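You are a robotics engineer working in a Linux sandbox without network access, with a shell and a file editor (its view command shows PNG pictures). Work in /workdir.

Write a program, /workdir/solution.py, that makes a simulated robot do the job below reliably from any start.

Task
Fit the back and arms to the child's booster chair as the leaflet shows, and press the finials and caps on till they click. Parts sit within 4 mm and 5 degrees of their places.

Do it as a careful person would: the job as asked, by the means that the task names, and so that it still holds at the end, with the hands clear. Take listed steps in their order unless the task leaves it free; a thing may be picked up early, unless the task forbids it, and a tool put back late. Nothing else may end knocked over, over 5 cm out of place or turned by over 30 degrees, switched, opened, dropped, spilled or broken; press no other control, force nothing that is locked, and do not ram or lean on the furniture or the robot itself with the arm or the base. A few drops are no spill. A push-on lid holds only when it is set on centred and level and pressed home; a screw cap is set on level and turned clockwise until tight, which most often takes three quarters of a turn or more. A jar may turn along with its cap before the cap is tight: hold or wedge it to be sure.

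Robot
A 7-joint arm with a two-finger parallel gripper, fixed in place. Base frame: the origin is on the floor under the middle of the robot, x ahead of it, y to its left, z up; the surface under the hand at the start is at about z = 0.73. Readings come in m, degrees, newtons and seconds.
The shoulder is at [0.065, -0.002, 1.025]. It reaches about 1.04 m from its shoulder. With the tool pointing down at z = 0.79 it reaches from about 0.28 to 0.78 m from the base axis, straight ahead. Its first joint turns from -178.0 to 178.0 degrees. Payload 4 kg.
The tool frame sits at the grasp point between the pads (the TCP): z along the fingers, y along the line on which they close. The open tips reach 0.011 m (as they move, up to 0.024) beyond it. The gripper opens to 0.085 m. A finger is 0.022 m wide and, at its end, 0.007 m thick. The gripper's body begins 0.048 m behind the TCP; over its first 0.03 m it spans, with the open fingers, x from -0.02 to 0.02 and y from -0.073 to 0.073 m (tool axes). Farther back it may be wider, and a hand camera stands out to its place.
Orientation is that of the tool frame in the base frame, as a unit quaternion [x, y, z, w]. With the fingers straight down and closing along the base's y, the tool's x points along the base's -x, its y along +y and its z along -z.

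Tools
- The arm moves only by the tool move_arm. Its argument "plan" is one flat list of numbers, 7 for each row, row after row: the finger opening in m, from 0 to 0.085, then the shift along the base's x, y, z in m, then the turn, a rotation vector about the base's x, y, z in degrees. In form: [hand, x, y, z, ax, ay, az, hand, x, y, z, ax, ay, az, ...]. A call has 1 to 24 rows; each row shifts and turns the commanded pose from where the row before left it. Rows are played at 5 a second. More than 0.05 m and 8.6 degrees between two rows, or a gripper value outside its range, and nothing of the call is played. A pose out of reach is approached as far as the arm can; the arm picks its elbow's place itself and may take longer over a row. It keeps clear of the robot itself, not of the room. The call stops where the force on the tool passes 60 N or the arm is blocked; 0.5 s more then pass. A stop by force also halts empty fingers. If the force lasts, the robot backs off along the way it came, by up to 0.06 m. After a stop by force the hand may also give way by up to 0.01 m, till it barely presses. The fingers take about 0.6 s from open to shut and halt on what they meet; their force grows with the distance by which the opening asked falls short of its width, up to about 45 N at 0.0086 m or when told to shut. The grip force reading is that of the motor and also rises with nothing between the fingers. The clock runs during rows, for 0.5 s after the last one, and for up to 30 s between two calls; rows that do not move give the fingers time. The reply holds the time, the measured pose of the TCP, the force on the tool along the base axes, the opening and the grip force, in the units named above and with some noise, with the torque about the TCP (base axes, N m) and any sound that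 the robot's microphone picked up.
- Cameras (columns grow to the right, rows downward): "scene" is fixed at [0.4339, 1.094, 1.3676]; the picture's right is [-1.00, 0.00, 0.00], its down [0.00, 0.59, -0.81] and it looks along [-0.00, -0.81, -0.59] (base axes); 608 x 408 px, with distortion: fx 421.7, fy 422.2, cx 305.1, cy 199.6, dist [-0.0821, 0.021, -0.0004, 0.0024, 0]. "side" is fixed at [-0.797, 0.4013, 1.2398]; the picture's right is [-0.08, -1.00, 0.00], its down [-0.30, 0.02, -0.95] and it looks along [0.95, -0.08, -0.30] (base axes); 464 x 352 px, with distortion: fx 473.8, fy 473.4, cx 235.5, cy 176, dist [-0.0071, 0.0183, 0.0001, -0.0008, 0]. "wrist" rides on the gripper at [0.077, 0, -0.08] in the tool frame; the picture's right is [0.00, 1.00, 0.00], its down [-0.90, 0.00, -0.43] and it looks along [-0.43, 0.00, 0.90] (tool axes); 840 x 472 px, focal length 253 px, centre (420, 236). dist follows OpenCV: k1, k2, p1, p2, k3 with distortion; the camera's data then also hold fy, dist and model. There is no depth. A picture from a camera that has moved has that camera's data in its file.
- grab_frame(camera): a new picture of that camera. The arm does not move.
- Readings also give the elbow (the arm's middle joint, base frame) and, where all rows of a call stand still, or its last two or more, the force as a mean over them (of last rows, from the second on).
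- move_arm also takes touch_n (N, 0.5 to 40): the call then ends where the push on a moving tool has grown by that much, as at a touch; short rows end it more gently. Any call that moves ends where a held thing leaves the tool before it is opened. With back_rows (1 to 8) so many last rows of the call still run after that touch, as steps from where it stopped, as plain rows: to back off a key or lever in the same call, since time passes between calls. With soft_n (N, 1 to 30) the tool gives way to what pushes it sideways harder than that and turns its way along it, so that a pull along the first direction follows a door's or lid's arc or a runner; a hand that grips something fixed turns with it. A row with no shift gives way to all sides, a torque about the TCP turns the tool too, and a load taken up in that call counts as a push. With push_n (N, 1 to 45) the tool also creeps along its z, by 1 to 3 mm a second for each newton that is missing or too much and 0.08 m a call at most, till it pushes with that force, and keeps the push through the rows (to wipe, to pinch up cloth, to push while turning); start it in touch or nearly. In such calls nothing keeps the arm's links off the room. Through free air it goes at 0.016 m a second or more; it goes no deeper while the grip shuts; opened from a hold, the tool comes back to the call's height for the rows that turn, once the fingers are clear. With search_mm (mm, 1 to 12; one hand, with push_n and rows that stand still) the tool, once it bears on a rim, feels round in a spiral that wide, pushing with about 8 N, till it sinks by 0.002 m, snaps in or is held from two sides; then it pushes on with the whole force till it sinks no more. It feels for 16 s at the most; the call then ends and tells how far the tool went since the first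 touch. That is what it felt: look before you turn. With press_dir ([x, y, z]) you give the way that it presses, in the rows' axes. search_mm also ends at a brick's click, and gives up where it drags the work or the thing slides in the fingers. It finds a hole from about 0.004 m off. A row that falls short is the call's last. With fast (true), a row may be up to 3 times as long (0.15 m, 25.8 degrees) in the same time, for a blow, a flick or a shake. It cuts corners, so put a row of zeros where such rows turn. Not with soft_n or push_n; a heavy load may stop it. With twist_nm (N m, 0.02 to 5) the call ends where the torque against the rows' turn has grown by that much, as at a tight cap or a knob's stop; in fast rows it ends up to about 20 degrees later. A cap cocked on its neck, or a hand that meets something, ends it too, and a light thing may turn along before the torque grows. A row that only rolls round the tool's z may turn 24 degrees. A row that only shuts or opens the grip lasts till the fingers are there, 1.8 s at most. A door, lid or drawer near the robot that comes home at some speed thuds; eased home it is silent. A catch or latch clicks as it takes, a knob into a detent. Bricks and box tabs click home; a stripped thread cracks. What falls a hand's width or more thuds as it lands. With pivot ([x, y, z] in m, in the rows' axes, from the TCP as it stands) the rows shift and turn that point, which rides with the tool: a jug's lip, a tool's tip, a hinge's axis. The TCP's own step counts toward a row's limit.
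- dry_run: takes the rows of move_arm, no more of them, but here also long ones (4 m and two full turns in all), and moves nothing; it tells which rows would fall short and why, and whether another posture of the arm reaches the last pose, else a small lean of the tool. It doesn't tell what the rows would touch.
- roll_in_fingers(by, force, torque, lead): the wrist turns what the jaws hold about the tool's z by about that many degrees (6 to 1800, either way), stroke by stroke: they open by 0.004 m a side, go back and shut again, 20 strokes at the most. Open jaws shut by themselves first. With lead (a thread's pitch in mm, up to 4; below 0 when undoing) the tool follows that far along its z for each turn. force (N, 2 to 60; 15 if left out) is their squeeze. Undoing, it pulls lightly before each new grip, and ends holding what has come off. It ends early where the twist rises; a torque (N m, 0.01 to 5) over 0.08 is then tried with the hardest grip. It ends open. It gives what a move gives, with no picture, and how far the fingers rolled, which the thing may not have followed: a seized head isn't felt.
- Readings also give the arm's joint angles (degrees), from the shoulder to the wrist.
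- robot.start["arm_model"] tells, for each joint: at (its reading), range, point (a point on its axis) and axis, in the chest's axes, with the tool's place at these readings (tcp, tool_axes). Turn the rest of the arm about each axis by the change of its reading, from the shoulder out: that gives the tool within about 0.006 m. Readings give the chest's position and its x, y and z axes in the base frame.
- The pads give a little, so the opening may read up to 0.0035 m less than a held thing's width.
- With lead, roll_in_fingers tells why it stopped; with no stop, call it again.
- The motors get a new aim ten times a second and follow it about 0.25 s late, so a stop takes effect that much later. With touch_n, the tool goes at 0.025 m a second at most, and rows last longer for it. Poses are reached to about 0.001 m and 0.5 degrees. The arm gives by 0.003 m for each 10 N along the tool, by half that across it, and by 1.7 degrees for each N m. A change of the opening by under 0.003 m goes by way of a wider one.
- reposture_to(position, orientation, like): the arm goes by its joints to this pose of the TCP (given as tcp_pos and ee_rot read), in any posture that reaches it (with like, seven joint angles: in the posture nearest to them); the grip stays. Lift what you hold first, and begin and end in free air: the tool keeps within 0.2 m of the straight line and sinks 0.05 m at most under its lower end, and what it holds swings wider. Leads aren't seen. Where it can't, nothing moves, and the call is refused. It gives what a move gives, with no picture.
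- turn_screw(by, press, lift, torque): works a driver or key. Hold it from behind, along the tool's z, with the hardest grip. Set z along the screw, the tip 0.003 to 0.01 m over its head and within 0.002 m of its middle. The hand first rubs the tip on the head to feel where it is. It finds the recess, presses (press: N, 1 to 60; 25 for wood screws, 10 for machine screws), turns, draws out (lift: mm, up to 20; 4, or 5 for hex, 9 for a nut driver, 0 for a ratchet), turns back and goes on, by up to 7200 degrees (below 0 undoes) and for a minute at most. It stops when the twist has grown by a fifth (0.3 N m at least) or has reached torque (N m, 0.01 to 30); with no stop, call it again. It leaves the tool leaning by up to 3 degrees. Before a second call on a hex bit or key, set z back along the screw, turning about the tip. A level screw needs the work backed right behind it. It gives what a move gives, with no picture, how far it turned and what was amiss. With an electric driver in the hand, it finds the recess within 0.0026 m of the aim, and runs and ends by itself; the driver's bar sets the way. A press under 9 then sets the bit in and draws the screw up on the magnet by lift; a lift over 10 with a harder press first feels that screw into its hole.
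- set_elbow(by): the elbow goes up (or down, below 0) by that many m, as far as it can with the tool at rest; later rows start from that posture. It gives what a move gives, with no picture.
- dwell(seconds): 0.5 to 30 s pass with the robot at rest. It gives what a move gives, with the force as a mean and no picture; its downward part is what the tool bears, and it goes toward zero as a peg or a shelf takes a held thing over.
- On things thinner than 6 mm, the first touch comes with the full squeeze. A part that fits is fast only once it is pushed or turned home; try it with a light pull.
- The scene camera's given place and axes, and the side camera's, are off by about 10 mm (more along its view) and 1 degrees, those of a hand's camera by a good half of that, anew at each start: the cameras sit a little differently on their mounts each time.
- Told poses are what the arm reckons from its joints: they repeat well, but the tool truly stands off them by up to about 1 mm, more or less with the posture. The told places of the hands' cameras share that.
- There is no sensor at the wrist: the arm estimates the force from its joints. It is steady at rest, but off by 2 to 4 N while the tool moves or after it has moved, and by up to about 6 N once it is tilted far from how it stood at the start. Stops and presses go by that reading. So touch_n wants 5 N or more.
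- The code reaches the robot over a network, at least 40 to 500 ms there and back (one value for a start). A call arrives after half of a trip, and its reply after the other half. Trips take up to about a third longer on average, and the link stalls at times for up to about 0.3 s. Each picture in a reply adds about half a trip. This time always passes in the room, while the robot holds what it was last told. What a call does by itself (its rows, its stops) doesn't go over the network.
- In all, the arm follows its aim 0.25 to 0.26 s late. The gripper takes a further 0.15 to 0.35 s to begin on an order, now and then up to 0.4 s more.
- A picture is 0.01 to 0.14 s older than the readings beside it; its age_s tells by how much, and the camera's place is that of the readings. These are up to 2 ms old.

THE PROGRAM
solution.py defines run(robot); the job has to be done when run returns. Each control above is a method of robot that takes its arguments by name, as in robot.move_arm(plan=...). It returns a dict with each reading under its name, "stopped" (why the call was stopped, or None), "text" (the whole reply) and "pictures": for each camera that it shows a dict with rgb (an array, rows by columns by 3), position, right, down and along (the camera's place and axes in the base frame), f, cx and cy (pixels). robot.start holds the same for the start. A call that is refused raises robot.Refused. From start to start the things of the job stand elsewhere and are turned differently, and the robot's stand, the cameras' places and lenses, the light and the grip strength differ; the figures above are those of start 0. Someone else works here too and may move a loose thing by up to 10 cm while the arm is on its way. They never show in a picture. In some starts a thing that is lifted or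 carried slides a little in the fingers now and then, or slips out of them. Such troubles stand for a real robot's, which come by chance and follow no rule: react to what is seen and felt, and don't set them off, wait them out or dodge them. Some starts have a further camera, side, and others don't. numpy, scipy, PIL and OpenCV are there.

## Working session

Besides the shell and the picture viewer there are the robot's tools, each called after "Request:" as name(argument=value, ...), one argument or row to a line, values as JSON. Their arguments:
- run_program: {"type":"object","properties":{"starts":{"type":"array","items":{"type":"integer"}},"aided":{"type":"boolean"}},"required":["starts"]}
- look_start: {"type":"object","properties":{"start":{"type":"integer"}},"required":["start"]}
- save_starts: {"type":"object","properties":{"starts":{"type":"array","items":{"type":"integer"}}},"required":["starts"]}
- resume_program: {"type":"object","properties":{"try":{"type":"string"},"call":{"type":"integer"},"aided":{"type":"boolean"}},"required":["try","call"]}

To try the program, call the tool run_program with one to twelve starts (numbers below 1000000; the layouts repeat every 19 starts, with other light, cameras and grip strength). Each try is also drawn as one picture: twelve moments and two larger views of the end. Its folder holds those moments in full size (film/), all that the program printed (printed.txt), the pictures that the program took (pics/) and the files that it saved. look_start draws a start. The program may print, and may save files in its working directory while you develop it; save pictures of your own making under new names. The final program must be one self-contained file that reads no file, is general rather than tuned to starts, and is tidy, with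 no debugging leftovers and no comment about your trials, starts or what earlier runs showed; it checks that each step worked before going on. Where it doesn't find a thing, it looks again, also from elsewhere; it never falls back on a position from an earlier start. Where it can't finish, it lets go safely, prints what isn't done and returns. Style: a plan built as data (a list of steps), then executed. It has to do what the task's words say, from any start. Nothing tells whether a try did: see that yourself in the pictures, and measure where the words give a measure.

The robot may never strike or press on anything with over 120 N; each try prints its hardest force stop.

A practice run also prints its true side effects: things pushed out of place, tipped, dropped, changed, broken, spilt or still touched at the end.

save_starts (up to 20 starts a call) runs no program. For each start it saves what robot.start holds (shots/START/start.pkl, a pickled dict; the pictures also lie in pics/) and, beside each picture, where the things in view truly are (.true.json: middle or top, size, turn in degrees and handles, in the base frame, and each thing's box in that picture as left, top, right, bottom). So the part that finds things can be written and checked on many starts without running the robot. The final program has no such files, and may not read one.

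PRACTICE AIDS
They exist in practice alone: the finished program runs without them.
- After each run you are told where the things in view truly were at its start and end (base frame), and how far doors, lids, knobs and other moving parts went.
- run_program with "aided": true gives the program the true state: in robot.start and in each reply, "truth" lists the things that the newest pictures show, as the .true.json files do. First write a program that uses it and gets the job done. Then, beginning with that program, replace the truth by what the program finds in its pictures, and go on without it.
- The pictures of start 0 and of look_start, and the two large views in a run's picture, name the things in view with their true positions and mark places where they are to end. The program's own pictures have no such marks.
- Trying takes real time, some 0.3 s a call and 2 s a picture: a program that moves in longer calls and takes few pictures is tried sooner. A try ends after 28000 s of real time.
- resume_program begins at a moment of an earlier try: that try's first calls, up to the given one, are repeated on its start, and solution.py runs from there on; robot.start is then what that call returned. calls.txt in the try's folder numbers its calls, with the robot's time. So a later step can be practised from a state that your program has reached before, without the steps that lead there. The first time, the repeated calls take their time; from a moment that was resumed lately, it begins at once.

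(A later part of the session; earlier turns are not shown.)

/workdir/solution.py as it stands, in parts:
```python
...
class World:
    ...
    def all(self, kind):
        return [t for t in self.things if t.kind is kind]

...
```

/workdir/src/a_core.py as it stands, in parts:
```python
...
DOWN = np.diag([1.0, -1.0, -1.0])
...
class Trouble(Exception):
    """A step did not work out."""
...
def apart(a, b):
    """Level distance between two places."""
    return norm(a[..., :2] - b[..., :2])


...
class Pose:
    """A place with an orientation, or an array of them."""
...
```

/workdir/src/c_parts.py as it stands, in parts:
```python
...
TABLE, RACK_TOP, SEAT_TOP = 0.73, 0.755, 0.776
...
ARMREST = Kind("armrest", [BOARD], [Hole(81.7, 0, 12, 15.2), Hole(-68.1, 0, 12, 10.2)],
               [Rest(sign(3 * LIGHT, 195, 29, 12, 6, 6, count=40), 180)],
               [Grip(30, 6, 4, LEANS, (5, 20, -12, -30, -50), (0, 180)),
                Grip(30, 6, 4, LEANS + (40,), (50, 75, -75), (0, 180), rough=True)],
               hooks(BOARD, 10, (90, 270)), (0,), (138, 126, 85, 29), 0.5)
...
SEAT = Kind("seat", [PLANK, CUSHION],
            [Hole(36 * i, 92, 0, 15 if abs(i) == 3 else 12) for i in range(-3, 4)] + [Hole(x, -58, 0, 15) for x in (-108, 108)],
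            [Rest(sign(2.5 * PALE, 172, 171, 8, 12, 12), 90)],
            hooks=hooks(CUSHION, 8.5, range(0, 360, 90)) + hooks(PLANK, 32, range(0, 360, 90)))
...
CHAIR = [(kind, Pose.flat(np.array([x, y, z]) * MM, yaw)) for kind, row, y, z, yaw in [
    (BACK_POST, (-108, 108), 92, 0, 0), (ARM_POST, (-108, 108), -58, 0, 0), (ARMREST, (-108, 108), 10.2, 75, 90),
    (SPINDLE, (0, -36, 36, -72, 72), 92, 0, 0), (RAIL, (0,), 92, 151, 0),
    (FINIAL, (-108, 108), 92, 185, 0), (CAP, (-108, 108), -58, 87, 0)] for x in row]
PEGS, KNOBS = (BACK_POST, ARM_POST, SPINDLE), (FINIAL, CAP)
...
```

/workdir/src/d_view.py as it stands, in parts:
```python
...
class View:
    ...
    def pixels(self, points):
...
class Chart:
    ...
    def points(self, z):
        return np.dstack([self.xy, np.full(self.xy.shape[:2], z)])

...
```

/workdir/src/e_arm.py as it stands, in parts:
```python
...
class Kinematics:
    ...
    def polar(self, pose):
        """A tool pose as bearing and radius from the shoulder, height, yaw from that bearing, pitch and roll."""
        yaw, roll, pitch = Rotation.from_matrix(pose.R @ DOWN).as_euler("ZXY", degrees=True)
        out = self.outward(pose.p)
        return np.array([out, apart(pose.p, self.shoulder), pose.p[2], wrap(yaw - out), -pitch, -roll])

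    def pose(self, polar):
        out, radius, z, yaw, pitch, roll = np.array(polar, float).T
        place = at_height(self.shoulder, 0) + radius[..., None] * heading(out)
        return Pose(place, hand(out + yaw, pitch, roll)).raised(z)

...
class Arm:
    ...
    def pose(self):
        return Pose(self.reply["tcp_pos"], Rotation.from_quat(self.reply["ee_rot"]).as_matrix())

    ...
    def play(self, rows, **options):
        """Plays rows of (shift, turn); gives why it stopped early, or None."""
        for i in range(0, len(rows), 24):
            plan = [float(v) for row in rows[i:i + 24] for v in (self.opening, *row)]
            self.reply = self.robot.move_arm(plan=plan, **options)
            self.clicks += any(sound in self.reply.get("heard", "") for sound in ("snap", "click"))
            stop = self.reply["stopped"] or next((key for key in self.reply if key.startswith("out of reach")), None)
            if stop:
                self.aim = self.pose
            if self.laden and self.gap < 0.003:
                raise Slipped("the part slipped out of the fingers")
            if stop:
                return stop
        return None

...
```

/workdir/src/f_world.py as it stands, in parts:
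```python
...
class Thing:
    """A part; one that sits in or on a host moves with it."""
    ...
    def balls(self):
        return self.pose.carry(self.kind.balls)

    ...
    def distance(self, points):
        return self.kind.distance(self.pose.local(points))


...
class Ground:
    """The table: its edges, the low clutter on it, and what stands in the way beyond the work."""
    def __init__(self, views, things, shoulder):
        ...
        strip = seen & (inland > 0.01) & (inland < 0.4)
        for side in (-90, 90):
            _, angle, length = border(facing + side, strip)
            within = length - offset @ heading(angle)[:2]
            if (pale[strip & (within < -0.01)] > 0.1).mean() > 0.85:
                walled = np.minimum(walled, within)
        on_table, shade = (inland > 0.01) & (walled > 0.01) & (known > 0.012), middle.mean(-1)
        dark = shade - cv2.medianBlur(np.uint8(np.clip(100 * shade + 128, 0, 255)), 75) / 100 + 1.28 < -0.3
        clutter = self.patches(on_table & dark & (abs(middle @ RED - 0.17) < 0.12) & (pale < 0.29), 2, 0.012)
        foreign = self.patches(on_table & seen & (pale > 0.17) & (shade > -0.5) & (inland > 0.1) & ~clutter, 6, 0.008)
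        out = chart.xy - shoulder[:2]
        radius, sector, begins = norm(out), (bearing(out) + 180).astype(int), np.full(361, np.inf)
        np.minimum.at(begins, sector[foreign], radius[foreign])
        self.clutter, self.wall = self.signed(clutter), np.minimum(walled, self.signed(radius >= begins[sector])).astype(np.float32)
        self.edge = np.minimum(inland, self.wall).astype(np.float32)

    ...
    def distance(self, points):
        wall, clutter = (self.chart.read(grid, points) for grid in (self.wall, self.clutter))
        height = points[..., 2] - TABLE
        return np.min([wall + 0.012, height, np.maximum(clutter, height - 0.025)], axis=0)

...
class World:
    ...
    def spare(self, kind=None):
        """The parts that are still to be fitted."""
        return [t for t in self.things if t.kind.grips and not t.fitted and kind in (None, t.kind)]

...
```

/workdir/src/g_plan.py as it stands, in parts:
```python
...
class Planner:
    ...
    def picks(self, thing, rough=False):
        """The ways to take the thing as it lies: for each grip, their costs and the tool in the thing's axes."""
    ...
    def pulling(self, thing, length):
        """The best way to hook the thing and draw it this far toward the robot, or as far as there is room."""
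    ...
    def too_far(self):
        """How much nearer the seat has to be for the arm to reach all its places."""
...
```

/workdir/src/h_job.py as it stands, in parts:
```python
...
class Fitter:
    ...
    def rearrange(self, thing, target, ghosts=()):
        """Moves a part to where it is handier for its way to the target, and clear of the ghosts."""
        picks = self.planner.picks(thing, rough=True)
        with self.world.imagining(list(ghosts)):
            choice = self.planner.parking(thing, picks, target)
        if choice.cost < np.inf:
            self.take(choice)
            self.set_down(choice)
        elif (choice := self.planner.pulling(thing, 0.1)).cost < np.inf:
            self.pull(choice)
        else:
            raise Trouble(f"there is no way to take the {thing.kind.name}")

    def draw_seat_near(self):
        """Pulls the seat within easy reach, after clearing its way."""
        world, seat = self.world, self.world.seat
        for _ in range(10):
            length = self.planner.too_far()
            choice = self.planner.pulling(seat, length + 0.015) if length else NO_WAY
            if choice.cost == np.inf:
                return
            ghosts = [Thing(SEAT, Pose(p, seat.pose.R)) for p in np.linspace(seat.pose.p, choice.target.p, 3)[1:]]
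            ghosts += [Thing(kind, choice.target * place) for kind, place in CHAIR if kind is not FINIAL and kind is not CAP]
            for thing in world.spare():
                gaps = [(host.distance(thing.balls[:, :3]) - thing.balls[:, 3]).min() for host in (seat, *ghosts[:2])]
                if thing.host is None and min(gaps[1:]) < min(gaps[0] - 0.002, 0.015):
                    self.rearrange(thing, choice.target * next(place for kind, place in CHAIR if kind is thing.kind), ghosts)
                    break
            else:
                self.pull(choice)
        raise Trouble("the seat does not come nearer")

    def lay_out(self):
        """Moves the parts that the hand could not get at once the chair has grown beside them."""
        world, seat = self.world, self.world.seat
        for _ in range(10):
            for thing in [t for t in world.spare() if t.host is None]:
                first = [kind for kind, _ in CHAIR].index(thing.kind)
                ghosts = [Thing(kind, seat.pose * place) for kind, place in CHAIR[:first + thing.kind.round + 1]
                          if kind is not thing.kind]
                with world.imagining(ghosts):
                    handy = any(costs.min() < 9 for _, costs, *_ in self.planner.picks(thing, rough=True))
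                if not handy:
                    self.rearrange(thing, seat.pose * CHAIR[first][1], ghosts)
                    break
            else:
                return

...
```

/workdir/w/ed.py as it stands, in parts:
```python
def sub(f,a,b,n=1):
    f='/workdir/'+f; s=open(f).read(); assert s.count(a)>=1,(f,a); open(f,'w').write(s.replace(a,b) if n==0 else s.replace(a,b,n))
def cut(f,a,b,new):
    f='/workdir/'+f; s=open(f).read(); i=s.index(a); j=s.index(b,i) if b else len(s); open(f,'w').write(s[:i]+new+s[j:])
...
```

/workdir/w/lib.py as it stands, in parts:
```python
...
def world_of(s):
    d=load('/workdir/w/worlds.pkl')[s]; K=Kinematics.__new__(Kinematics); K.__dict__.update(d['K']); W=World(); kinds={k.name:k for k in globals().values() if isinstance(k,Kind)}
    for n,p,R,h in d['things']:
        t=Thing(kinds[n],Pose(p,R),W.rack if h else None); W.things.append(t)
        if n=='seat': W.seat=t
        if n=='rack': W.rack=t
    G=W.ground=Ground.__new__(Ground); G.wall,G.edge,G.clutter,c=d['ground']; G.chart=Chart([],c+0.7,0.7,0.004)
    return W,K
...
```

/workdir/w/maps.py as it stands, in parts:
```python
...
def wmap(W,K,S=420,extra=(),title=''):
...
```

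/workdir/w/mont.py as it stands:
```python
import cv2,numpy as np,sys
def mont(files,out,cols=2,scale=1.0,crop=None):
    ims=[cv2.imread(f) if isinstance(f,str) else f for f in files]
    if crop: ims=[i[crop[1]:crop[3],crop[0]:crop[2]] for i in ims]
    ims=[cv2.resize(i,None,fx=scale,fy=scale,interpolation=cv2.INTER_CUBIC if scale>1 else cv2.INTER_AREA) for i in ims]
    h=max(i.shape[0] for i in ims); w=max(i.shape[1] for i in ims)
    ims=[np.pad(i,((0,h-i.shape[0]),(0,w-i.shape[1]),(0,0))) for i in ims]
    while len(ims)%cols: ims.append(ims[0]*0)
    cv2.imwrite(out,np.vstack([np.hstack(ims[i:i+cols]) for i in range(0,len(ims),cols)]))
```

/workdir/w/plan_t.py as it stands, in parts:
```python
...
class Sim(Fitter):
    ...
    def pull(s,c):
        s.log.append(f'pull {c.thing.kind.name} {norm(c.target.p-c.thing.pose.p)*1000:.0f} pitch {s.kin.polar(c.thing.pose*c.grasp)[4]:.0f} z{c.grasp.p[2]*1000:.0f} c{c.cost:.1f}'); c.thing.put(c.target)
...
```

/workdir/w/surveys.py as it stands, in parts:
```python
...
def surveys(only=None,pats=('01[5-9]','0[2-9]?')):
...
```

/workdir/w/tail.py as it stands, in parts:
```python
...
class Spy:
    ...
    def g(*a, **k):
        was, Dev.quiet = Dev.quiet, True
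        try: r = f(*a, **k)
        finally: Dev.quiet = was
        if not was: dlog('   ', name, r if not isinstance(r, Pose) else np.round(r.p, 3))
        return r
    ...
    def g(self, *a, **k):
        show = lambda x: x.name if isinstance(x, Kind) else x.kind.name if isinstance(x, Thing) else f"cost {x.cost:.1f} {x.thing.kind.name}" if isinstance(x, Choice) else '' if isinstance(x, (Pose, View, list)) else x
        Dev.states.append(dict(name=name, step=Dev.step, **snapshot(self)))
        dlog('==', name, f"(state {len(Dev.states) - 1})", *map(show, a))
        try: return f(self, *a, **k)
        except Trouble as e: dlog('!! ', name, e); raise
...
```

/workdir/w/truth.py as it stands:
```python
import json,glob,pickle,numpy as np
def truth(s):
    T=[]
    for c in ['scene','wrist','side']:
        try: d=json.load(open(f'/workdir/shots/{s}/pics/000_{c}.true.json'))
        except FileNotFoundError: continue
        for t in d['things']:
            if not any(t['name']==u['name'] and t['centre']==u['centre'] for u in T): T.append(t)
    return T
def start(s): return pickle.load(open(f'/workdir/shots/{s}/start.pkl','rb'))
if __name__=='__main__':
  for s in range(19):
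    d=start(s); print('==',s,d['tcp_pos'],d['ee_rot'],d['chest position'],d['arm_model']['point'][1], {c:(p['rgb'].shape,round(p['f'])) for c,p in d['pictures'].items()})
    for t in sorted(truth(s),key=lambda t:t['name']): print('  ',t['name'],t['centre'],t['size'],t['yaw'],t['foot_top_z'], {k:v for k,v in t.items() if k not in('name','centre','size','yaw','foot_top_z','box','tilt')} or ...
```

```bash
cd /workdir; cat w/plan_t.py w/mkworlds.py w/maps.py w/lib.py w/ed.py; grep -n "heard" runs/018_start13/dev.txt | head
```

```text
from lib import *
from maps import wmap
class Sim(Fitter):
    def __init__(s,W,K):
        s.world,s.kin,s.planner=W,K,Planner(W,K); s.log=[]
    def take(s,c): s.log.append(f'take {c.thing.kind.name} {c.cost:.0f} {np.round(s.kin.polar(c.thing.pose*c.grasp)[[3,4,5]])}')
    def set_down(s,c): c.thing.put(c.target)
    def pull(s,c):
        s.log.append(f'pull {c.thing.kind.name} {norm(c.target.p-c.thing.pose.p)*1000:.0f} pitch {s.kin.polar(c.thing.pose*c.grasp)[4]:.0f} z{c.grasp.p[2]*1000:.0f} c{c.cost:.1f}'); c.thing.put(c.target)
    def fit(s,kind,place):
        W=s.world
        if not W.spare(kind): return
        for _ in range(5):
            c=cheapest(s.planner.direct(t,W.seat.pose*place) for t in W.spare(kind))
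            if c.cost<20: break
            s.rearrange(min(W.spare(kind),key=lambda t:apart(t.pose.p,s.kin.shoulder)),W.seat.pose*place)
        s.costs.append(round(float(c.cost),1)); c.thing.put(c.target,W.seat); c.thing.fitted=True
if __name__=='__main__':
  ims=[]
  for n in [int(a) for a in sys.argv[1:]] or range(19):
    W,K=world_of(n); S=Sim(W,K); S.costs=[]; t=time.time()
    try:
        S.draw_seat_near(); S.lay_out(); ims.append(wmap(W,K,S=390,title=str(n))); t1=time.time()-t
        for k,p in CHAIR: S.fit(k,p)
    except Trouble as e: S.log.append('!!'+str(e)); t1=0
    print(n,f'{t1:.0f}s {time.time()-t:.0f}s',S.costs,'; '.join(S.log),flush=True)
  ims+=[ims[0]*0]*(-len(ims)%5)
  cv2.imwrite('/workdir/w/o.png',np.vstack([np.hstack(ims[i:i+5]) for i in range(0,len(ims),5)]))
from surveys import *
out={}
for s,vs,W in surveys():
    if s%19 in out: continue
    W.things=[t for t in W.things if t.host or not t.kind.grips]
    W.ground=Ground(vs[:5],W.things,W.kin.shoulder); W.take_stock(vs); G=W.ground=Ground(vs,W.things,W.kin.shoulder)
    print(s,[k.name for k in W.missing()],end='; ')
    out[s%19]=dict(K=W.kin.__dict__,ground=(G.wall,G.edge,G.clutter,G.chart.corner),things=[(t.kind.name,t.pose.p,t.pose.R,t.host is not None) for t in W.things])
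pickle.dump(out,open('worlds.pkl','wb'))
from lib import *
def wmap(W,K,S=420,extra=(),title=''):
    out=K.outward(W.seat.pose.p); F=Pose.flat(at_height(K.shoulder,0),out)
    g=np.stack(np.meshgrid(np.linspace(.55,-.55,S),np.linspace(1.0,.2,int(S*.8/1.1))),-1)[...,::-1]
    P=F(np.dstack([g,np.full(g.shape[:2],TABLE)]))
    im=np.full(g.shape[:2]+(3,),(150,200,235),np.uint8)
    G=W.ground
    if G:
        im[G.chart.read(G.edge,P)<0]=(230,230,230); im[G.chart.read(G.wall,P)<0]=(120,120,120); im[G.chart.read(G.clutter,P)<0]=(40,80,120)
    px=lambda p:(lambda q:(int((.55-q[1])/1.1*S),int((1.0-q[0])/1.1*S)))(F.local(p))
    col={'seat':(110,170,210),'rack':(110,150,140),'crest rail':(40,40,200),'finial':(0,0,255),'cap':(30,30,60),'armrest':(0,200,255)}
    for t in list(W.things)+list(extra):
        z=t.balls[:,2]; Q=P.copy(); m=np.zeros(g.shape[:2],bool)
        for h in np.linspace(z.min(),z.max(),4): Q[...,2]=h; m|=t.distance(Q)<0.001
        im[m]=(0,160,0) if t in extra else col.get(t.kind.name,(255,255,255))
        if t.kind is ARMREST: cv2.circle(im,px(t.pose([.082,0,0])),2,(0,0,0),-1)
        if t.kind is SEAT:
            for i in range(-3,4): cv2.circle(im,px(t.pose([.036*i,.092,0])),2,(0,0,0),-1)
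    for r in (.4,.645,.727): cv2.circle(im,px(K.shoulder),int(r/1.1*S),(255,0,0),1)
    cv2.putText(im,title,(4,16),0,.55,(0,0,0),2)
    return im
if __name__=='__main__':
    ims=[wmap(*world_of(s),title=str(s)) for s in SV]
    cv2.imwrite('/workdir/w/o.png',np.vstack([np.hstack(ims[i:i+4]) for i in (0,4,8)]))
import sys,glob,pickle,json,os,time
sys.path.insert(0,'/workdir/w')
from mont import mont
from truth import truth,start
SRC=sorted(glob.glob('/workdir/src/*.py'))
import numpy as np; np.set_printoptions(suppress=True,linewidth=170)
for _f in SRC: exec(compile(open(_f).read(),_f,'exec'))
def mkview(l,mount=np.zeros(6)):
    v=View(l['pic'],mount,Pose(l['p'],l['R']),l['gap']); v.rgb=l['pic']['rgb']; v.name=l['name']; v.gap=l['gap']; return v
def load(f): return pickle.load(open(f,'rb'))
def survey(s,mount=np.zeros(6)):
    D=load(sorted(glob.glob(f'/workdir/runs/0[01][08]_start{s}/log.pkl'))[-1])
    return {l['name']:mkview(l,mount) for l in D['log']},D['start']
SV=[12,13,7,8,9,11,14,15,16,2,5,17]
def tr(s,n): return [t for t in truth(s%19) if n in t['name']]
def draw(view,items,k=3,pad=20,box=None,size=None,mask=True):
    """items: (kind,pose)"""
    E=[]
    for kind,pose in items:
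        P,n,t=kind.edges(pose.local(view.pose.p)); E.append(view.pixels(pose(P)))
    E=np.vstack(E); H,W=view.rgb.shape[:2]
    if box is None:
        I=E[(E[:,0]>0)&(E[:,0]<W)&(E[:,1]>0)&(E[:,1]<H)]
        if not len(I): I=np.array([[0,0],[W,H]])
        box=(max(int(I[:,0].min()-pad),0),max(int(I[:,1].min()-pad),0),min(int(I[:,0].max()+pad),W),min(int(I[:,1].max()+pad),H))
    if size: k=min(size[0]/(box[2]-box[0]),size[1]/(box[3]-box[1]))
    im=view.rgb[box[1]:box[3],box[0]:box[2],::-1].copy()
    if mask: im[view.free[box[1]:box[3],box[0]:box[2]]<0.5,0]|=64
    im=cv2.resize(im,None,fx=k,fy=k,interpolation=cv2.INTER_CUBIC)
    for p in (E-box[:2]+0.5)*k-0.5:
        if abs(p).max()<1e4: cv2.circle(im,(int(p[0]*16),int(p[1]*16)),14,(0,255,0),-1,cv2.LINE_AA,4)
    return im
def world_of(s):
    d=load('/workdir/w/worlds.pkl')[s]; K=Kinematics.__new__(Kinematics); K.__dict__.update(d['K']); W=World(); kinds={k.name:k for k in globals().values() if isinstance(k,Kind)}
    for n,p,R,h in d['things']:
        t=Thing(kinds[n],Pose(p,R),W.rack if h else None); W.things.append(t)
        if n=='seat': W.seat=t
        if n=='rack': W.rack=t
    G=W.ground=Ground.__new__(Ground); G.wall,G.edge,G.clutter,c=d['ground']; G.chart=Chart([],c+0.7,0.7,0.004)
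    return W,K
KINDS={k.name:k for k in list(globals().values()) if isinstance(k,Kind)}
class FakeArm: pass
def dev(run):
    f=glob.glob(f'/workdir/runs/{run}*/dev.pkl'); assert len(f)==1,f
    return load(f[0])
def devworld(D,d):
    W=World(); W.mount=d['mount']; A=FakeArm(); A.pose=Pose(*d['tool']); A.gap=d['gap']; W.arm=A
    W.things=[Thing(KINDS[n],Pose(p,R)) for n,p,R,h,x in d['things']]
    for t,(n,p,R,h,x) in zip(W.things,d['things']): t.host=None if h is None else A if h=='arm' else W.things[h]; t.__dict__.update(x)
    W.seat=next(iter(W.all(SEAT)),None); W.rack=next(iter(W.all(RACK)),None); W.held=next(iter(W.guests(A)),None)
    if D['ground']:
        G=W.ground=Ground.__new__(Ground); G.wall,G.edge,G.clutter,c=D['ground']; G.chart=Chart([],c+0.7,0.7,0.004)
    W.kin=Kinematics.__new__(Kinematics); W.kin.__dict__.update(d['kin'])
    return W
def devview(D,i,mount=None):
    P=D['pics'][i]; pic=dict(P['cam'],rgb=cv2.imdecode(P['png'],1)); W=devworld(D,P['state'])
    if P['tool'][0] is not None: W.arm.pose=Pose(P['tool'][0],Rotation.from_quat(P['tool'][1]).as_matrix())
    v=View(pic,W.mount if mount is None else mount,W.arm.pose,W.arm.gap) if P['camera']=='wrist' else View(pic)
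    v.rgb=pic['rgb']; return v,W
def sub(f,a,b,n=1):
    f='/workdir/'+f; s=open(f).read(); assert s.count(a)>=1,(f,a); open(f,'w').write(s.replace(a,b) if n==0 else s.replace(a,b,n))
def cut(f,a,b,new):
    f='/workdir/'+f; s=open(f).read(); i=s.index(a); j=s.index(b,i) if b else len(s); open(f,'w').write(s[:i]+new+s[j:])
A,B,C,D,E,F,G,H=['src/'+n+'.py' for n in 'a_core b_shapes c_parts d_view e_arm f_world g_plan h_job'.split()]
536:[269 484.4]   move 7 {'touch_n': 8.0} [0.4376 0.9866] [54 -7  0  0] F [1.5, 0.4, 3.9] T [-0.31, 0.52, 0.15] gap 22.8 heard: snap
575:[289 517.6]   move 7 {'touch_n': 15.0} [0.6533 0.9849] [52 -5 18  0] F [-0.8, -2.8, 16.6] T [0.01, 0.21, -0.08] gap 22.0 heard: snap
604:[304 543.8]   move 10 {'touch_n': 8.0} [0.4411 0.8899] [35 -3  6  0] F [-0.6, -0.3, 5.3] T [-0.03, 0.2, 0.02] gap 20.5 heard: snap
635:[320 570.2]   move 7 {'touch_n': 8.0} [0.6571 0.8889] [38 -7 -1  0] F [-0.3, 0.1, 3.5] T [-0.42, 0.13, -0.15] gap 20.9 heard: snap
```

View /workdir/w/o.png

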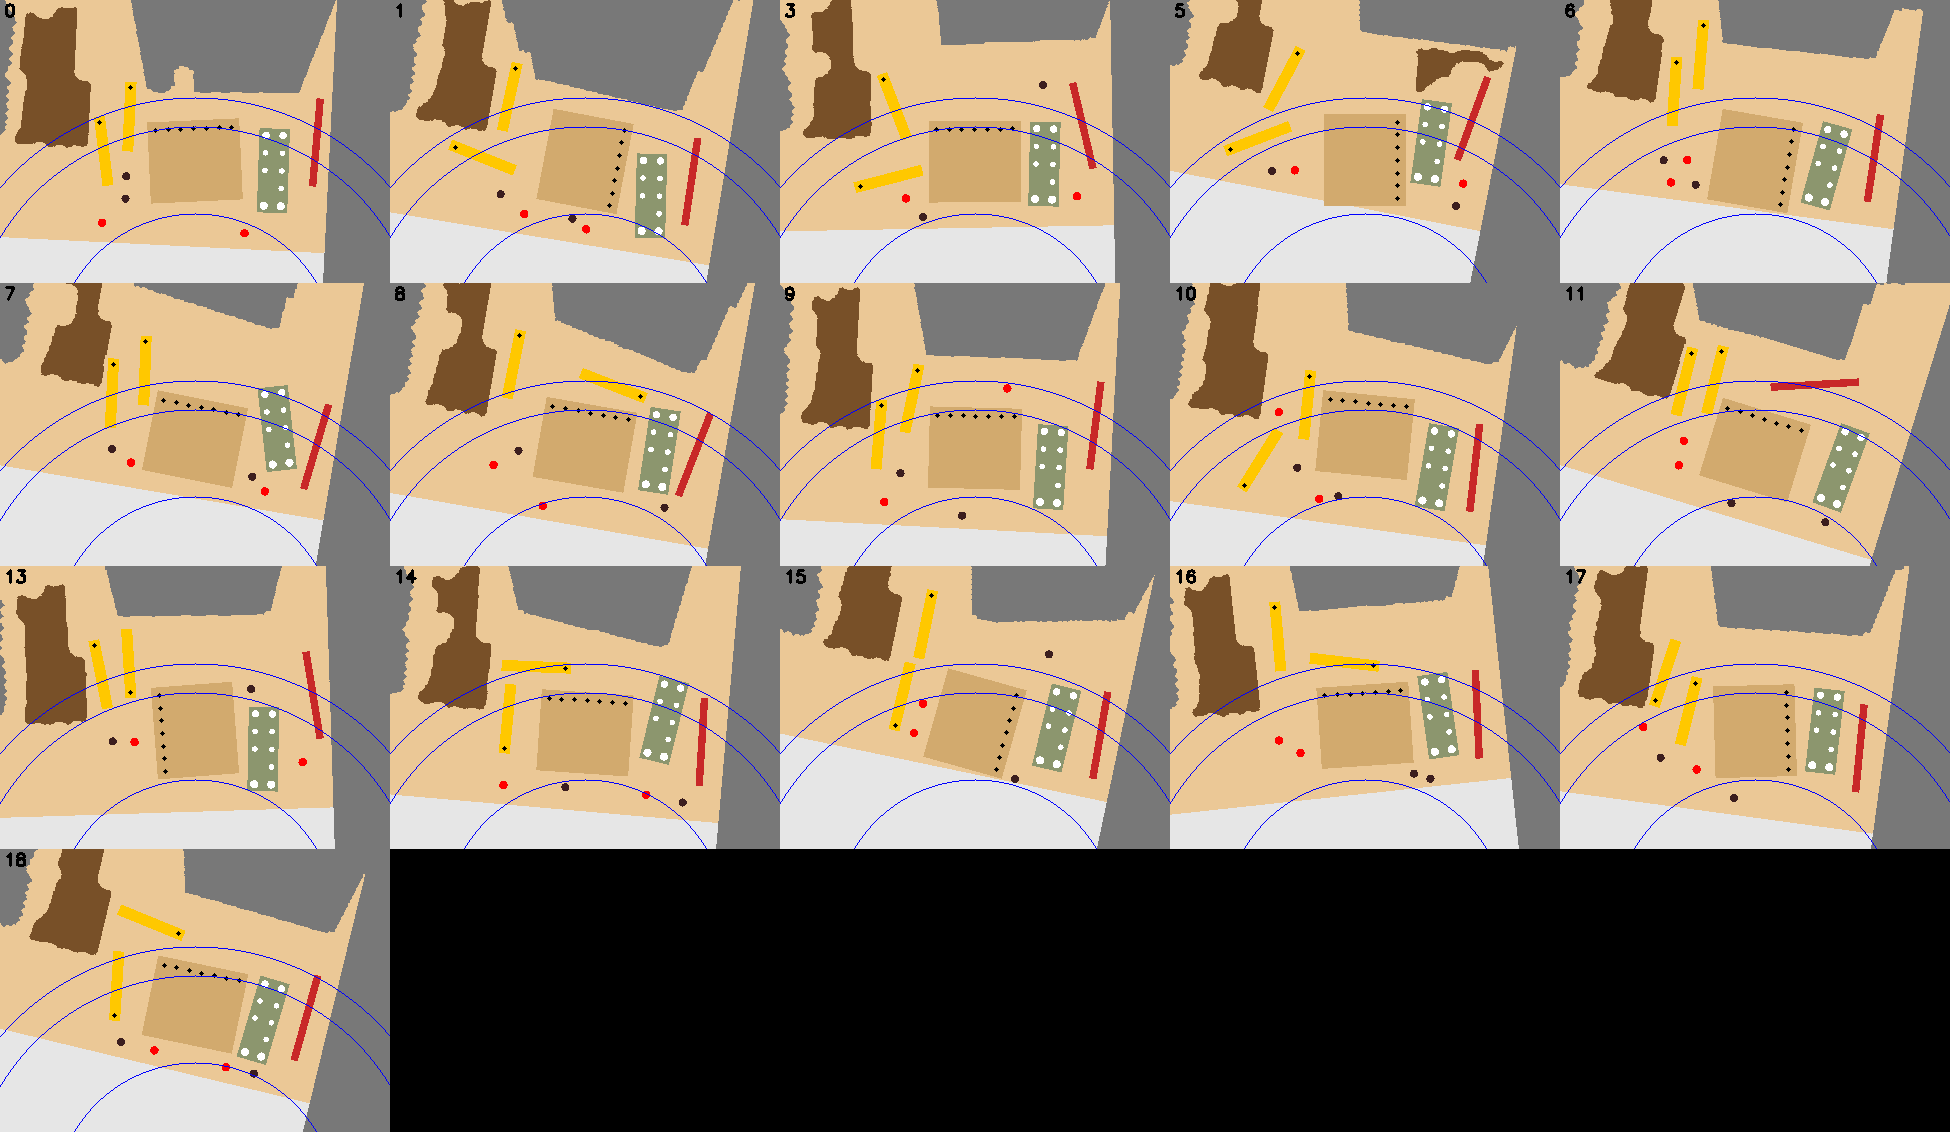

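```bash
cd /workdir/w; cat > t.py <<'E'
from plan_t import *
ims=[]
for n in (2,4,12):
    W,K=world_of(n); ims.append(wmap(W,K,S=620,title=str(n)))
    S=Sim(W,K); S.costs=[]
    print(n,'too far',S.planner.too_far())
    for t in W.all(ARMREST): print(np.round(K.polar(Pose(t.pose.p,DOWN))[:2],3),[ (g.rough,np.round(c.min(),1)) for g,c,*_ in S.planner.picks(t,True)], S.planner.pulling(t,0.1).cost)
    try: S.draw_seat_near(); print('drawn'); S.lay_out()
    except Trouble as e: print(e)
    print(S.log); ims.append(wmap(W,K,S=620,title=str(n)))
cv2.imwrite('o.png',np.vstack([np.hstack(ims[0::2]),np.hstack(ims[1::2])]))
E
python3 t.py
```

```text
2 too far 0.0
[69.619  0.758] [(False, np.float64(0.7)), (True, np.float64(1.1))] inf
[75.589  0.779] [] inf
drawn
there is no way to take the armrest
[]
4 too far 0.0
[44.219  0.703] [] inf
[65.557  0.712] [(False, np.float64(0.3)), (True, np.float64(0.8))] 19.109686767879946
drawn
there is no way to take the armrest
[]
12 too far 0.0
[63.865  0.737] [(False, np.float64(0.1)), (True, np.float64(6.9))] inf
[40.534  0.784] [] 21.62379334496216
drawn
there is no way to take the armrest
['pull armrest 10 pitch 24 z20 c21.6']
```

View /workdir/w/o.png

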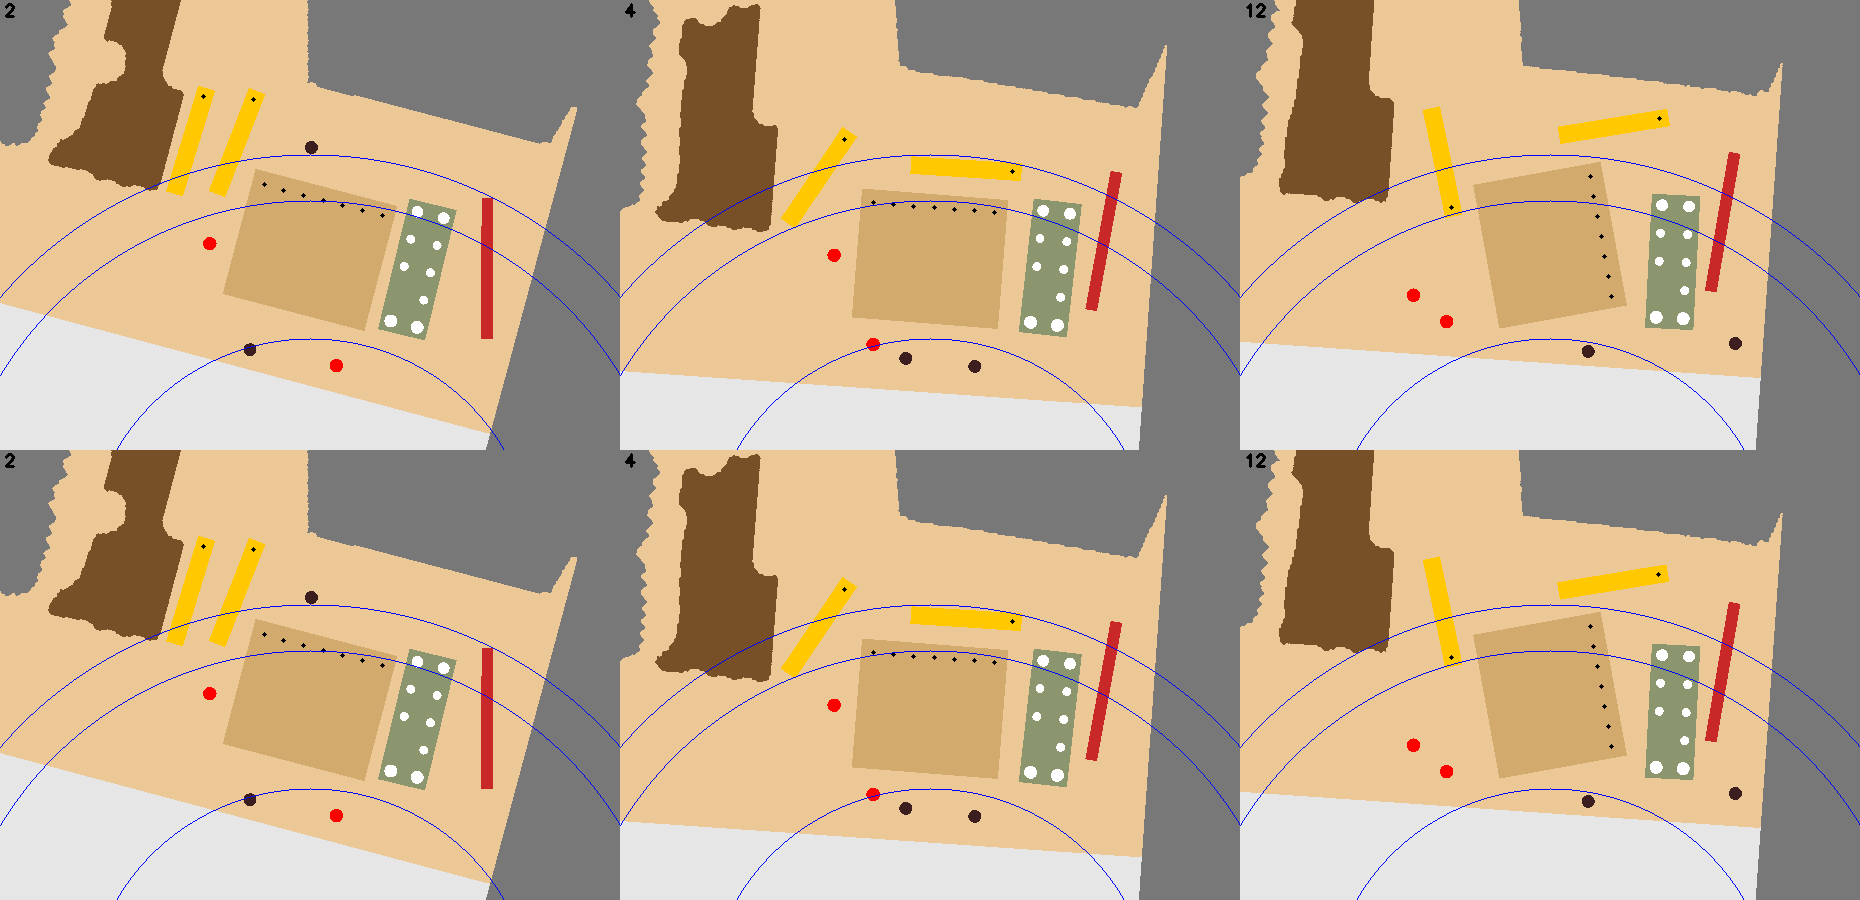

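```bash
cd /workdir/w; cat surveys.py; cat > t.py <<'E'
from surveys import *
ims=[]
for s,vs,W in surveys():
    if s%19==2:
        G=W.ground=Ground(vs,W.things,W.kin.shoulder)
        for v in (vs[2],vs[3],vs[5]):
            im=cv2.resize(v.rgb[...,::-1],None,fx=3,fy=3,interpolation=cv2.INTER_CUBIC)
            m=abs(G.clutter)<0.003; P=G.chart.points(TABLE+0.01)[m]
            px=v.pixels(P)*3+1
            for p in px: cv2.circle(im,(int(p[0]),int(p[1])),1,(0,255,0),-1)
            c=v.pixels(W.all(ARMREST)[0].pose.p)*3
            x,y=int(np.clip(c[0]-350,0,2520-640)),int(np.clip(c[1]-300,0,1416-600)); ims.append(im[y:y+600,x:x+640])
        break
cv2.imwrite('o.png',np.hstack(ims))
E
python3 t.py
```

```text
from lib import *
def surveys(only=None,pats=('01[5-9]','0[2-9]?')):
    seen=set()
    for f in sorted([f for p in pats for f in glob.glob(f'/workdir/runs/{p}_start*/dev.pkl')],reverse=True):
        s=int(f.split('start')[1].split('/')[0].split('_')[0])
        if s in seen or (only and s not in only): continue
        D=load(f)
        if not D['states'] or D['states'][0]['name']!='survey' or len(D['pics'])<6: continue
        seen.add(s); d=D['pics'][5]['state']; W=devworld(D,d)
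        vs=[devview(D,i,d['mount'])[0] for i in range(6)]
        W.calibrate(vs); W.truth=truth(s%19)
        yield s,vs,W
def topview(vs,W,G=None,S=330,img=None):
    out=W.kin.outward(W.seat.pose.p); F=Pose.flat(at_height(W.seat.pose.p,0),out)
    g=np.stack(np.meshgrid(np.linspace(.6,-.6,S*6//5),np.linspace(.45,-.4,S*85//100)),-1)[...,::-1]
    P=F(np.dstack([g,np.full(g.shape[:2],TABLE)])); ch=G.chart if G and G.chart.views else Chart(vs,W.seat.pose.p,0.7,0.004)
    if img is None: a=np.uint8(np.clip((np.exp(ch.read(ch.layer(TABLE+0.01),P))*1.15-0.15)*[170,130,90],0,255))[...,::-1].copy()
    else: a=cv2.cvtColor(np.uint8(np.clip(ch.read(np.float32(img),P),0,255)),cv2.COLOR_GRAY2BGR)
    if G:
        for m,c in ((G.edge,(0,255,0)),(G.wall,(0,0,255)),(G.clutter,(255,0,0))): a[abs(ch.read(m,P))<0.002]=c
    px=lambda p:(lambda q:(int((.6-q[1])/1.2*a.shape[1]),int((.45-q[0])/.85*a.shape[0])))(F.local(p))
    return a,px
def sheet(ims,n=5):
    ims=ims+[ims[0]*0]*(-len(ims)%n); cv2.imwrite('/workdir/w/o.png',np.vstack([np.hstack(ims[i:i+n]) for i in range(0,len(ims),n)]))Traceback (most recent call last):
  File "/workdir/w/t.py", line 11, in <module>
    c=v.pixels(W.all(ARMREST)[0].pose.p)*3
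               ~~~~~~~~~~~~~~^^^
IndexError: list index out of range
```

View /workdir/w/o.png

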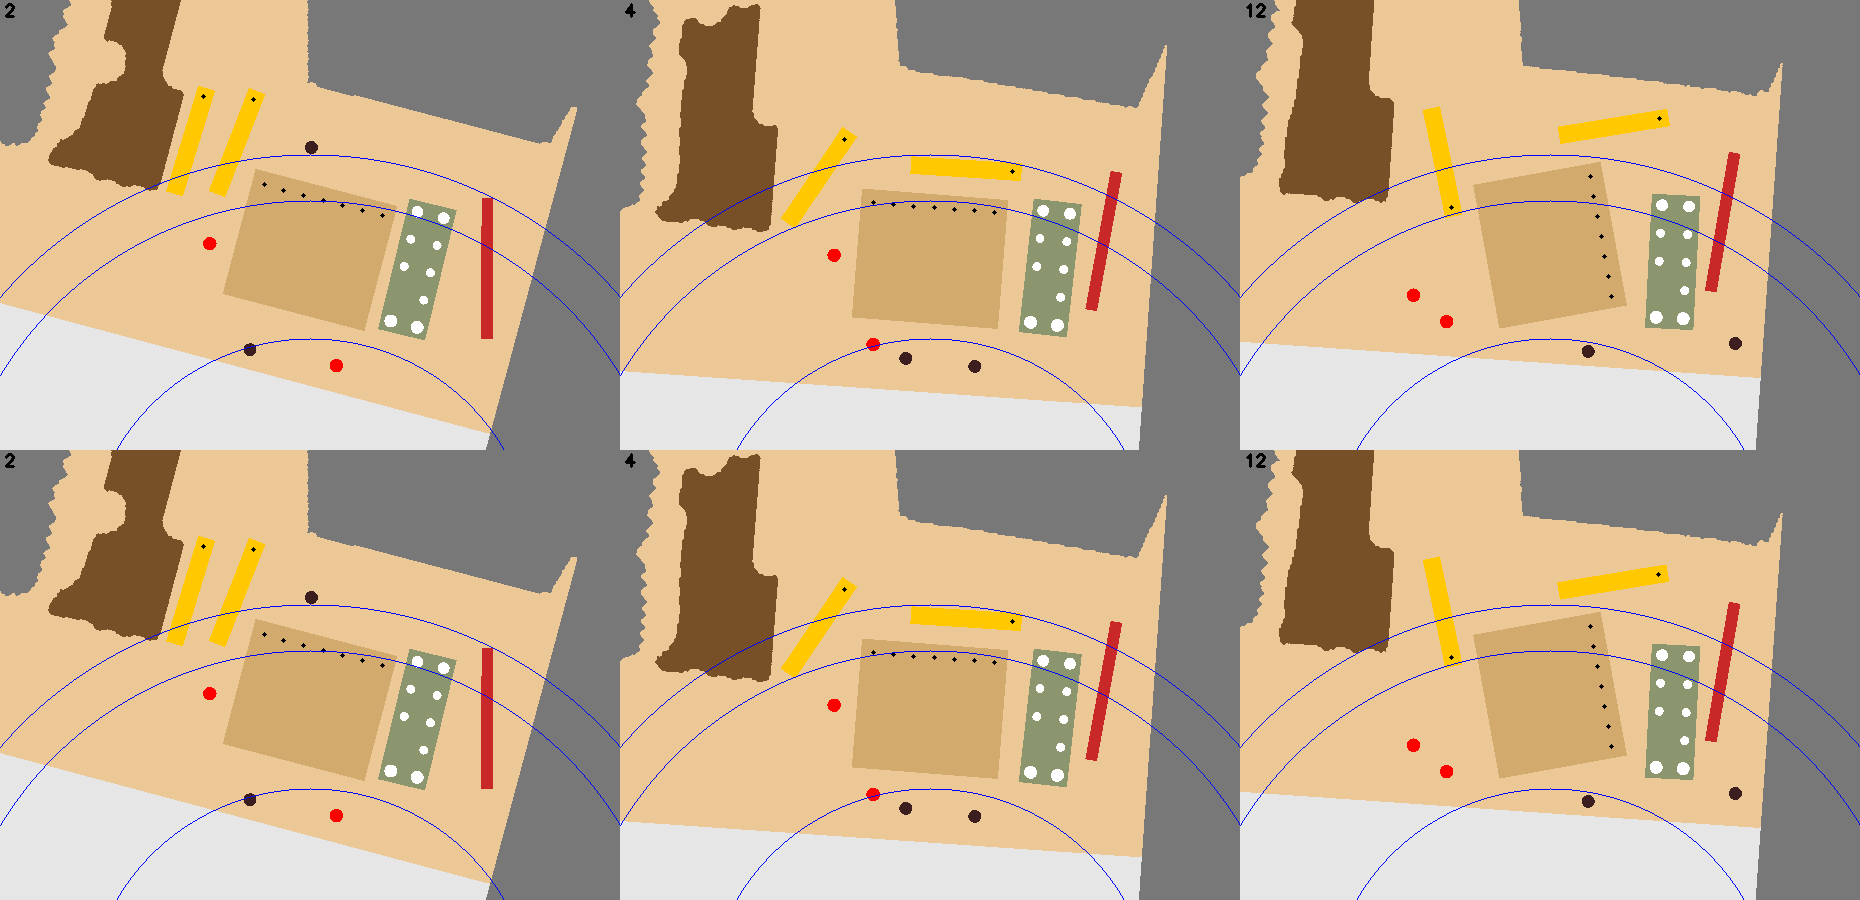

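```bash
cd /workdir/w; sed -i 's/c=v.pixels(W.all(ARMREST)\[0\].pose.p)\*3/c=v.pixels(world_of(2)[0].all(ARMREST)[1].pose.p)*3/' t.py; python3 t.py; python3 -c "
from lib import *
for t in truth(2): print(t['name'],t['centre'],t.get('size'))" | cut -c1-120
```

```text
booster chair seat [0.34, 0.482, 0.759] [0.26, 0.23, 0.058]
chair back post [0.574, 0.41, 0.844] [0.023, 0.023, 0.217]
chair back post [0.54, 0.443, 0.844] [0.023, 0.023, 0.217]
chair arm post [0.435, 0.266, 0.795] [0.023, 0.023, 0.12]
chair arm post [0.401, 0.3, 0.795] [0.023, 0.023, 0.12]
chair spindle [0.539, 0.374, 0.826] [0.014, 0.014, 0.183]
chair spindle [0.505, 0.407, 0.826] [0.014, 0.014, 0.183]
chair spindle [0.505, 0.338, 0.826] [0.014, 0.014, 0.183]
chair spindle [0.47, 0.371, 0.826] [0.014, 0.014, 0.183]
chair spindle [0.47, 0.302, 0.826] [0.014, 0.014, 0.183]
chair armrest [0.325, 0.713, 0.736] [0.03, 0.196, 0.012]
chair armrest [0.255, 0.757, 0.736] [0.03, 0.196, 0.012]
red crest rail [0.596, 0.294, 0.747] [0.25, 0.02, 0.034]
red chair finial [0.192, 0.58, 0.741] [0.023, 0.023, 0.021]
red chair finial [0.277, 0.279, 0.741] [0.023, 0.023, 0.021]
dark armrest cap [0.434, 0.638, 0.738] [0.021, 0.021, 0.017]
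```

View /workdir/w/o.png

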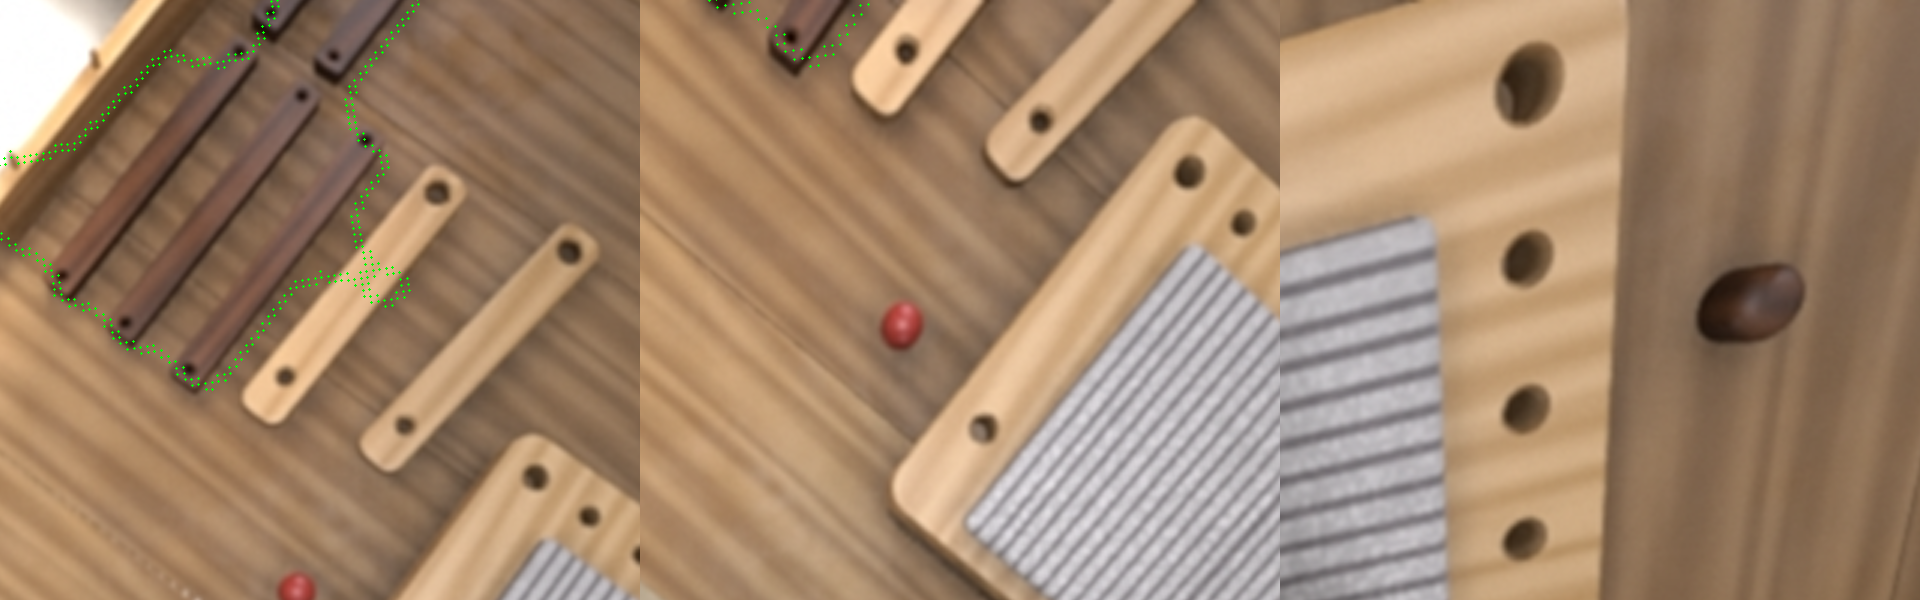

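```bash
cd /workdir/w; cat > t.py <<'E'
from ed import *
sub(F,"(pale < 0.29), 2, 0.012)","(pale < 0.29), 2, 0.012) & (known > 0.022)")
sub(E,'''any(sound in self.reply.get("heard", "") for sound in ("snap", "click"))''','''any(line.startswith("heard") and ("snap" in line or "click" in line) for line in self.reply["text"].splitlines())''')
cut(H,"        elif (choice := self.planner.pulling(thing, 0.1))","    def lay_out",'''        elif (choice := self.planner.pulling(thing, 0.1)).cost < np.inf:
            self.pull(choice)
        elif apart(thing.pose.p, self.kin.shoulder) < apart(self.world.seat.pose.p, self.kin.shoulder) or not self.draw_seat(0.06):
            raise Trouble(f"there is no way to take the {thing.kind.name}")

    def draw_seat(self, length):
        """Pulls the seat nearer by up to this length, after clearing its way; False if there is no room for that."""
        world, seat = self.world, self.world.seat
        for _ in range(8):
            choice = self.planner.pulling(seat, length)
            if choice.cost == np.inf:
                return False
            ghosts = [Thing(SEAT, Pose(p, seat.pose.R)) for p in np.linspace(seat.pose.p, choice.target.p, 3)[1:]]
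            ghosts += [Thing(kind, choice.target * place) for kind, place in CHAIR if kind not in KNOBS]
            for thing in world.spare():
                gaps = [(host.distance(thing.balls[:, :3]) - thing.balls[:, 3]).min() for host in (seat, *ghosts[:2])]
                if thing.host is None and min(gaps[1:]) < min(gaps[0] - 0.002, 0.015):
                    self.rearrange(thing, choice.target * next(place for kind, place in CHAIR if kind is thing.kind), ghosts)
                    break
            else:
                self.pull(choice)
                return True
        raise Trouble("the way of the seat does not come clear")

    def draw_seat_near(self):
        for _ in range(4):
            length = self.planner.too_far()
            if not length or not self.draw_seat(length + 0.015):
                return

''')
E
python3 t.py; python3 mkworlds.py; python3 plan_t.py 2 4 12 5 8 11 14 16
```

```text
37 []; 36 []; 35 []; 34 []; 31 []; 29 []; 27 []; 26 []; 25 []; 22 []; 20 []; 19 []; 9 []; 5 []; 2 []; 13 []; 14 []; 11 []; 4 []; 2 0s 6s [] take finial 1 [ -7. -10.  -0.]; take cap 0 [-1. -0. -0.]; pull seat 65 pitch -0 z17 c0.0; pull seat 65 pitch -0 z17 c0.5; !!there is no way to take the armrest
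4 5s 8s [0.2, 0.3, 0.0, 0.0, 1.0, 2.0, 0.0, 0.2, 0.2, 0.5, 0.4, 1.0, 0.0, 1.3, 0.0, 0.0] take finial 0 [-4. -0. -0.]; take cap 1 [ -7. -10.  -0.]; take cap 0 [ 4. -0. -0.]; pull seat 65 pitch -0 z17 c0.0
12 5s 7s [0.3, 0.3, 0.0, 0.0, 1.7, 2.7, 0.0, 0.0, 0.0, 1.2, 0.0, 0.6, 0.0, 0.0, 0.0, 0.5] pull armrest 10 pitch 24 z20 c21.6; take cap 0 [ 6. -0. -0.]; pull seat 65 pitch -0 z17 c0.0; pull armrest 65 pitch 24 z20 c9.3
5 8s 10s [1.1, 1.1, 0.0, 0.0, 2.9, 4.9, 0.0, 0.0, 0.0, 1.3, 0.8, 0.8, 0.3, 0.0, 0.0, 0.0] take finial 0 [-3. -0. -0.]; take finial 0 [19. -0. -0.]; take cap 0 [ 4. -0. -0.]; pull seat 165 pitch 24 z20 c4.3
8 1s 3s [0.3, 0.3, 0.0, 0.0, 1.4, 9.3, 0.0, 0.2, 0.2, 0.5, 0.3, 1.1, 0.3, 0.0, 0.0, 0.3] 
11 1s 5s [0.1, 0.0, 0.0, 0.0, 4.1, 0.8, 0.0, 0.1, 0.1, 0.6, 0.3, 3.5, 0.3, 0.0, 0.0, 0.0] take finial 0 [-19.  -0.  -0.]; take armrest 9 [-33.  10.  -0.]
14 1s 3s [0.3, 0.3, 0.0, 0.0, 2.0, 9.3, 0.0, 0.2, 0.2, 0.5, 0.4, 1.1, 0.1, 0.0, 0.0, 0.1] pull armrest 30 pitch 20 z20 c15.6
16 3s 5s [0.3, 0.3, 0.0, 0.0, 1.8, 9.8, 0.0, 0.2, 0.2, 0.4, 1.0, 1.9, 0.3, 0.5, 0.0, 0.7] take finial 1 [ 1. -0. -0.]; pull seat 25 pitch -0 z17 c0.0; pull armrest 60 pitch 24 z20 c9.8
```

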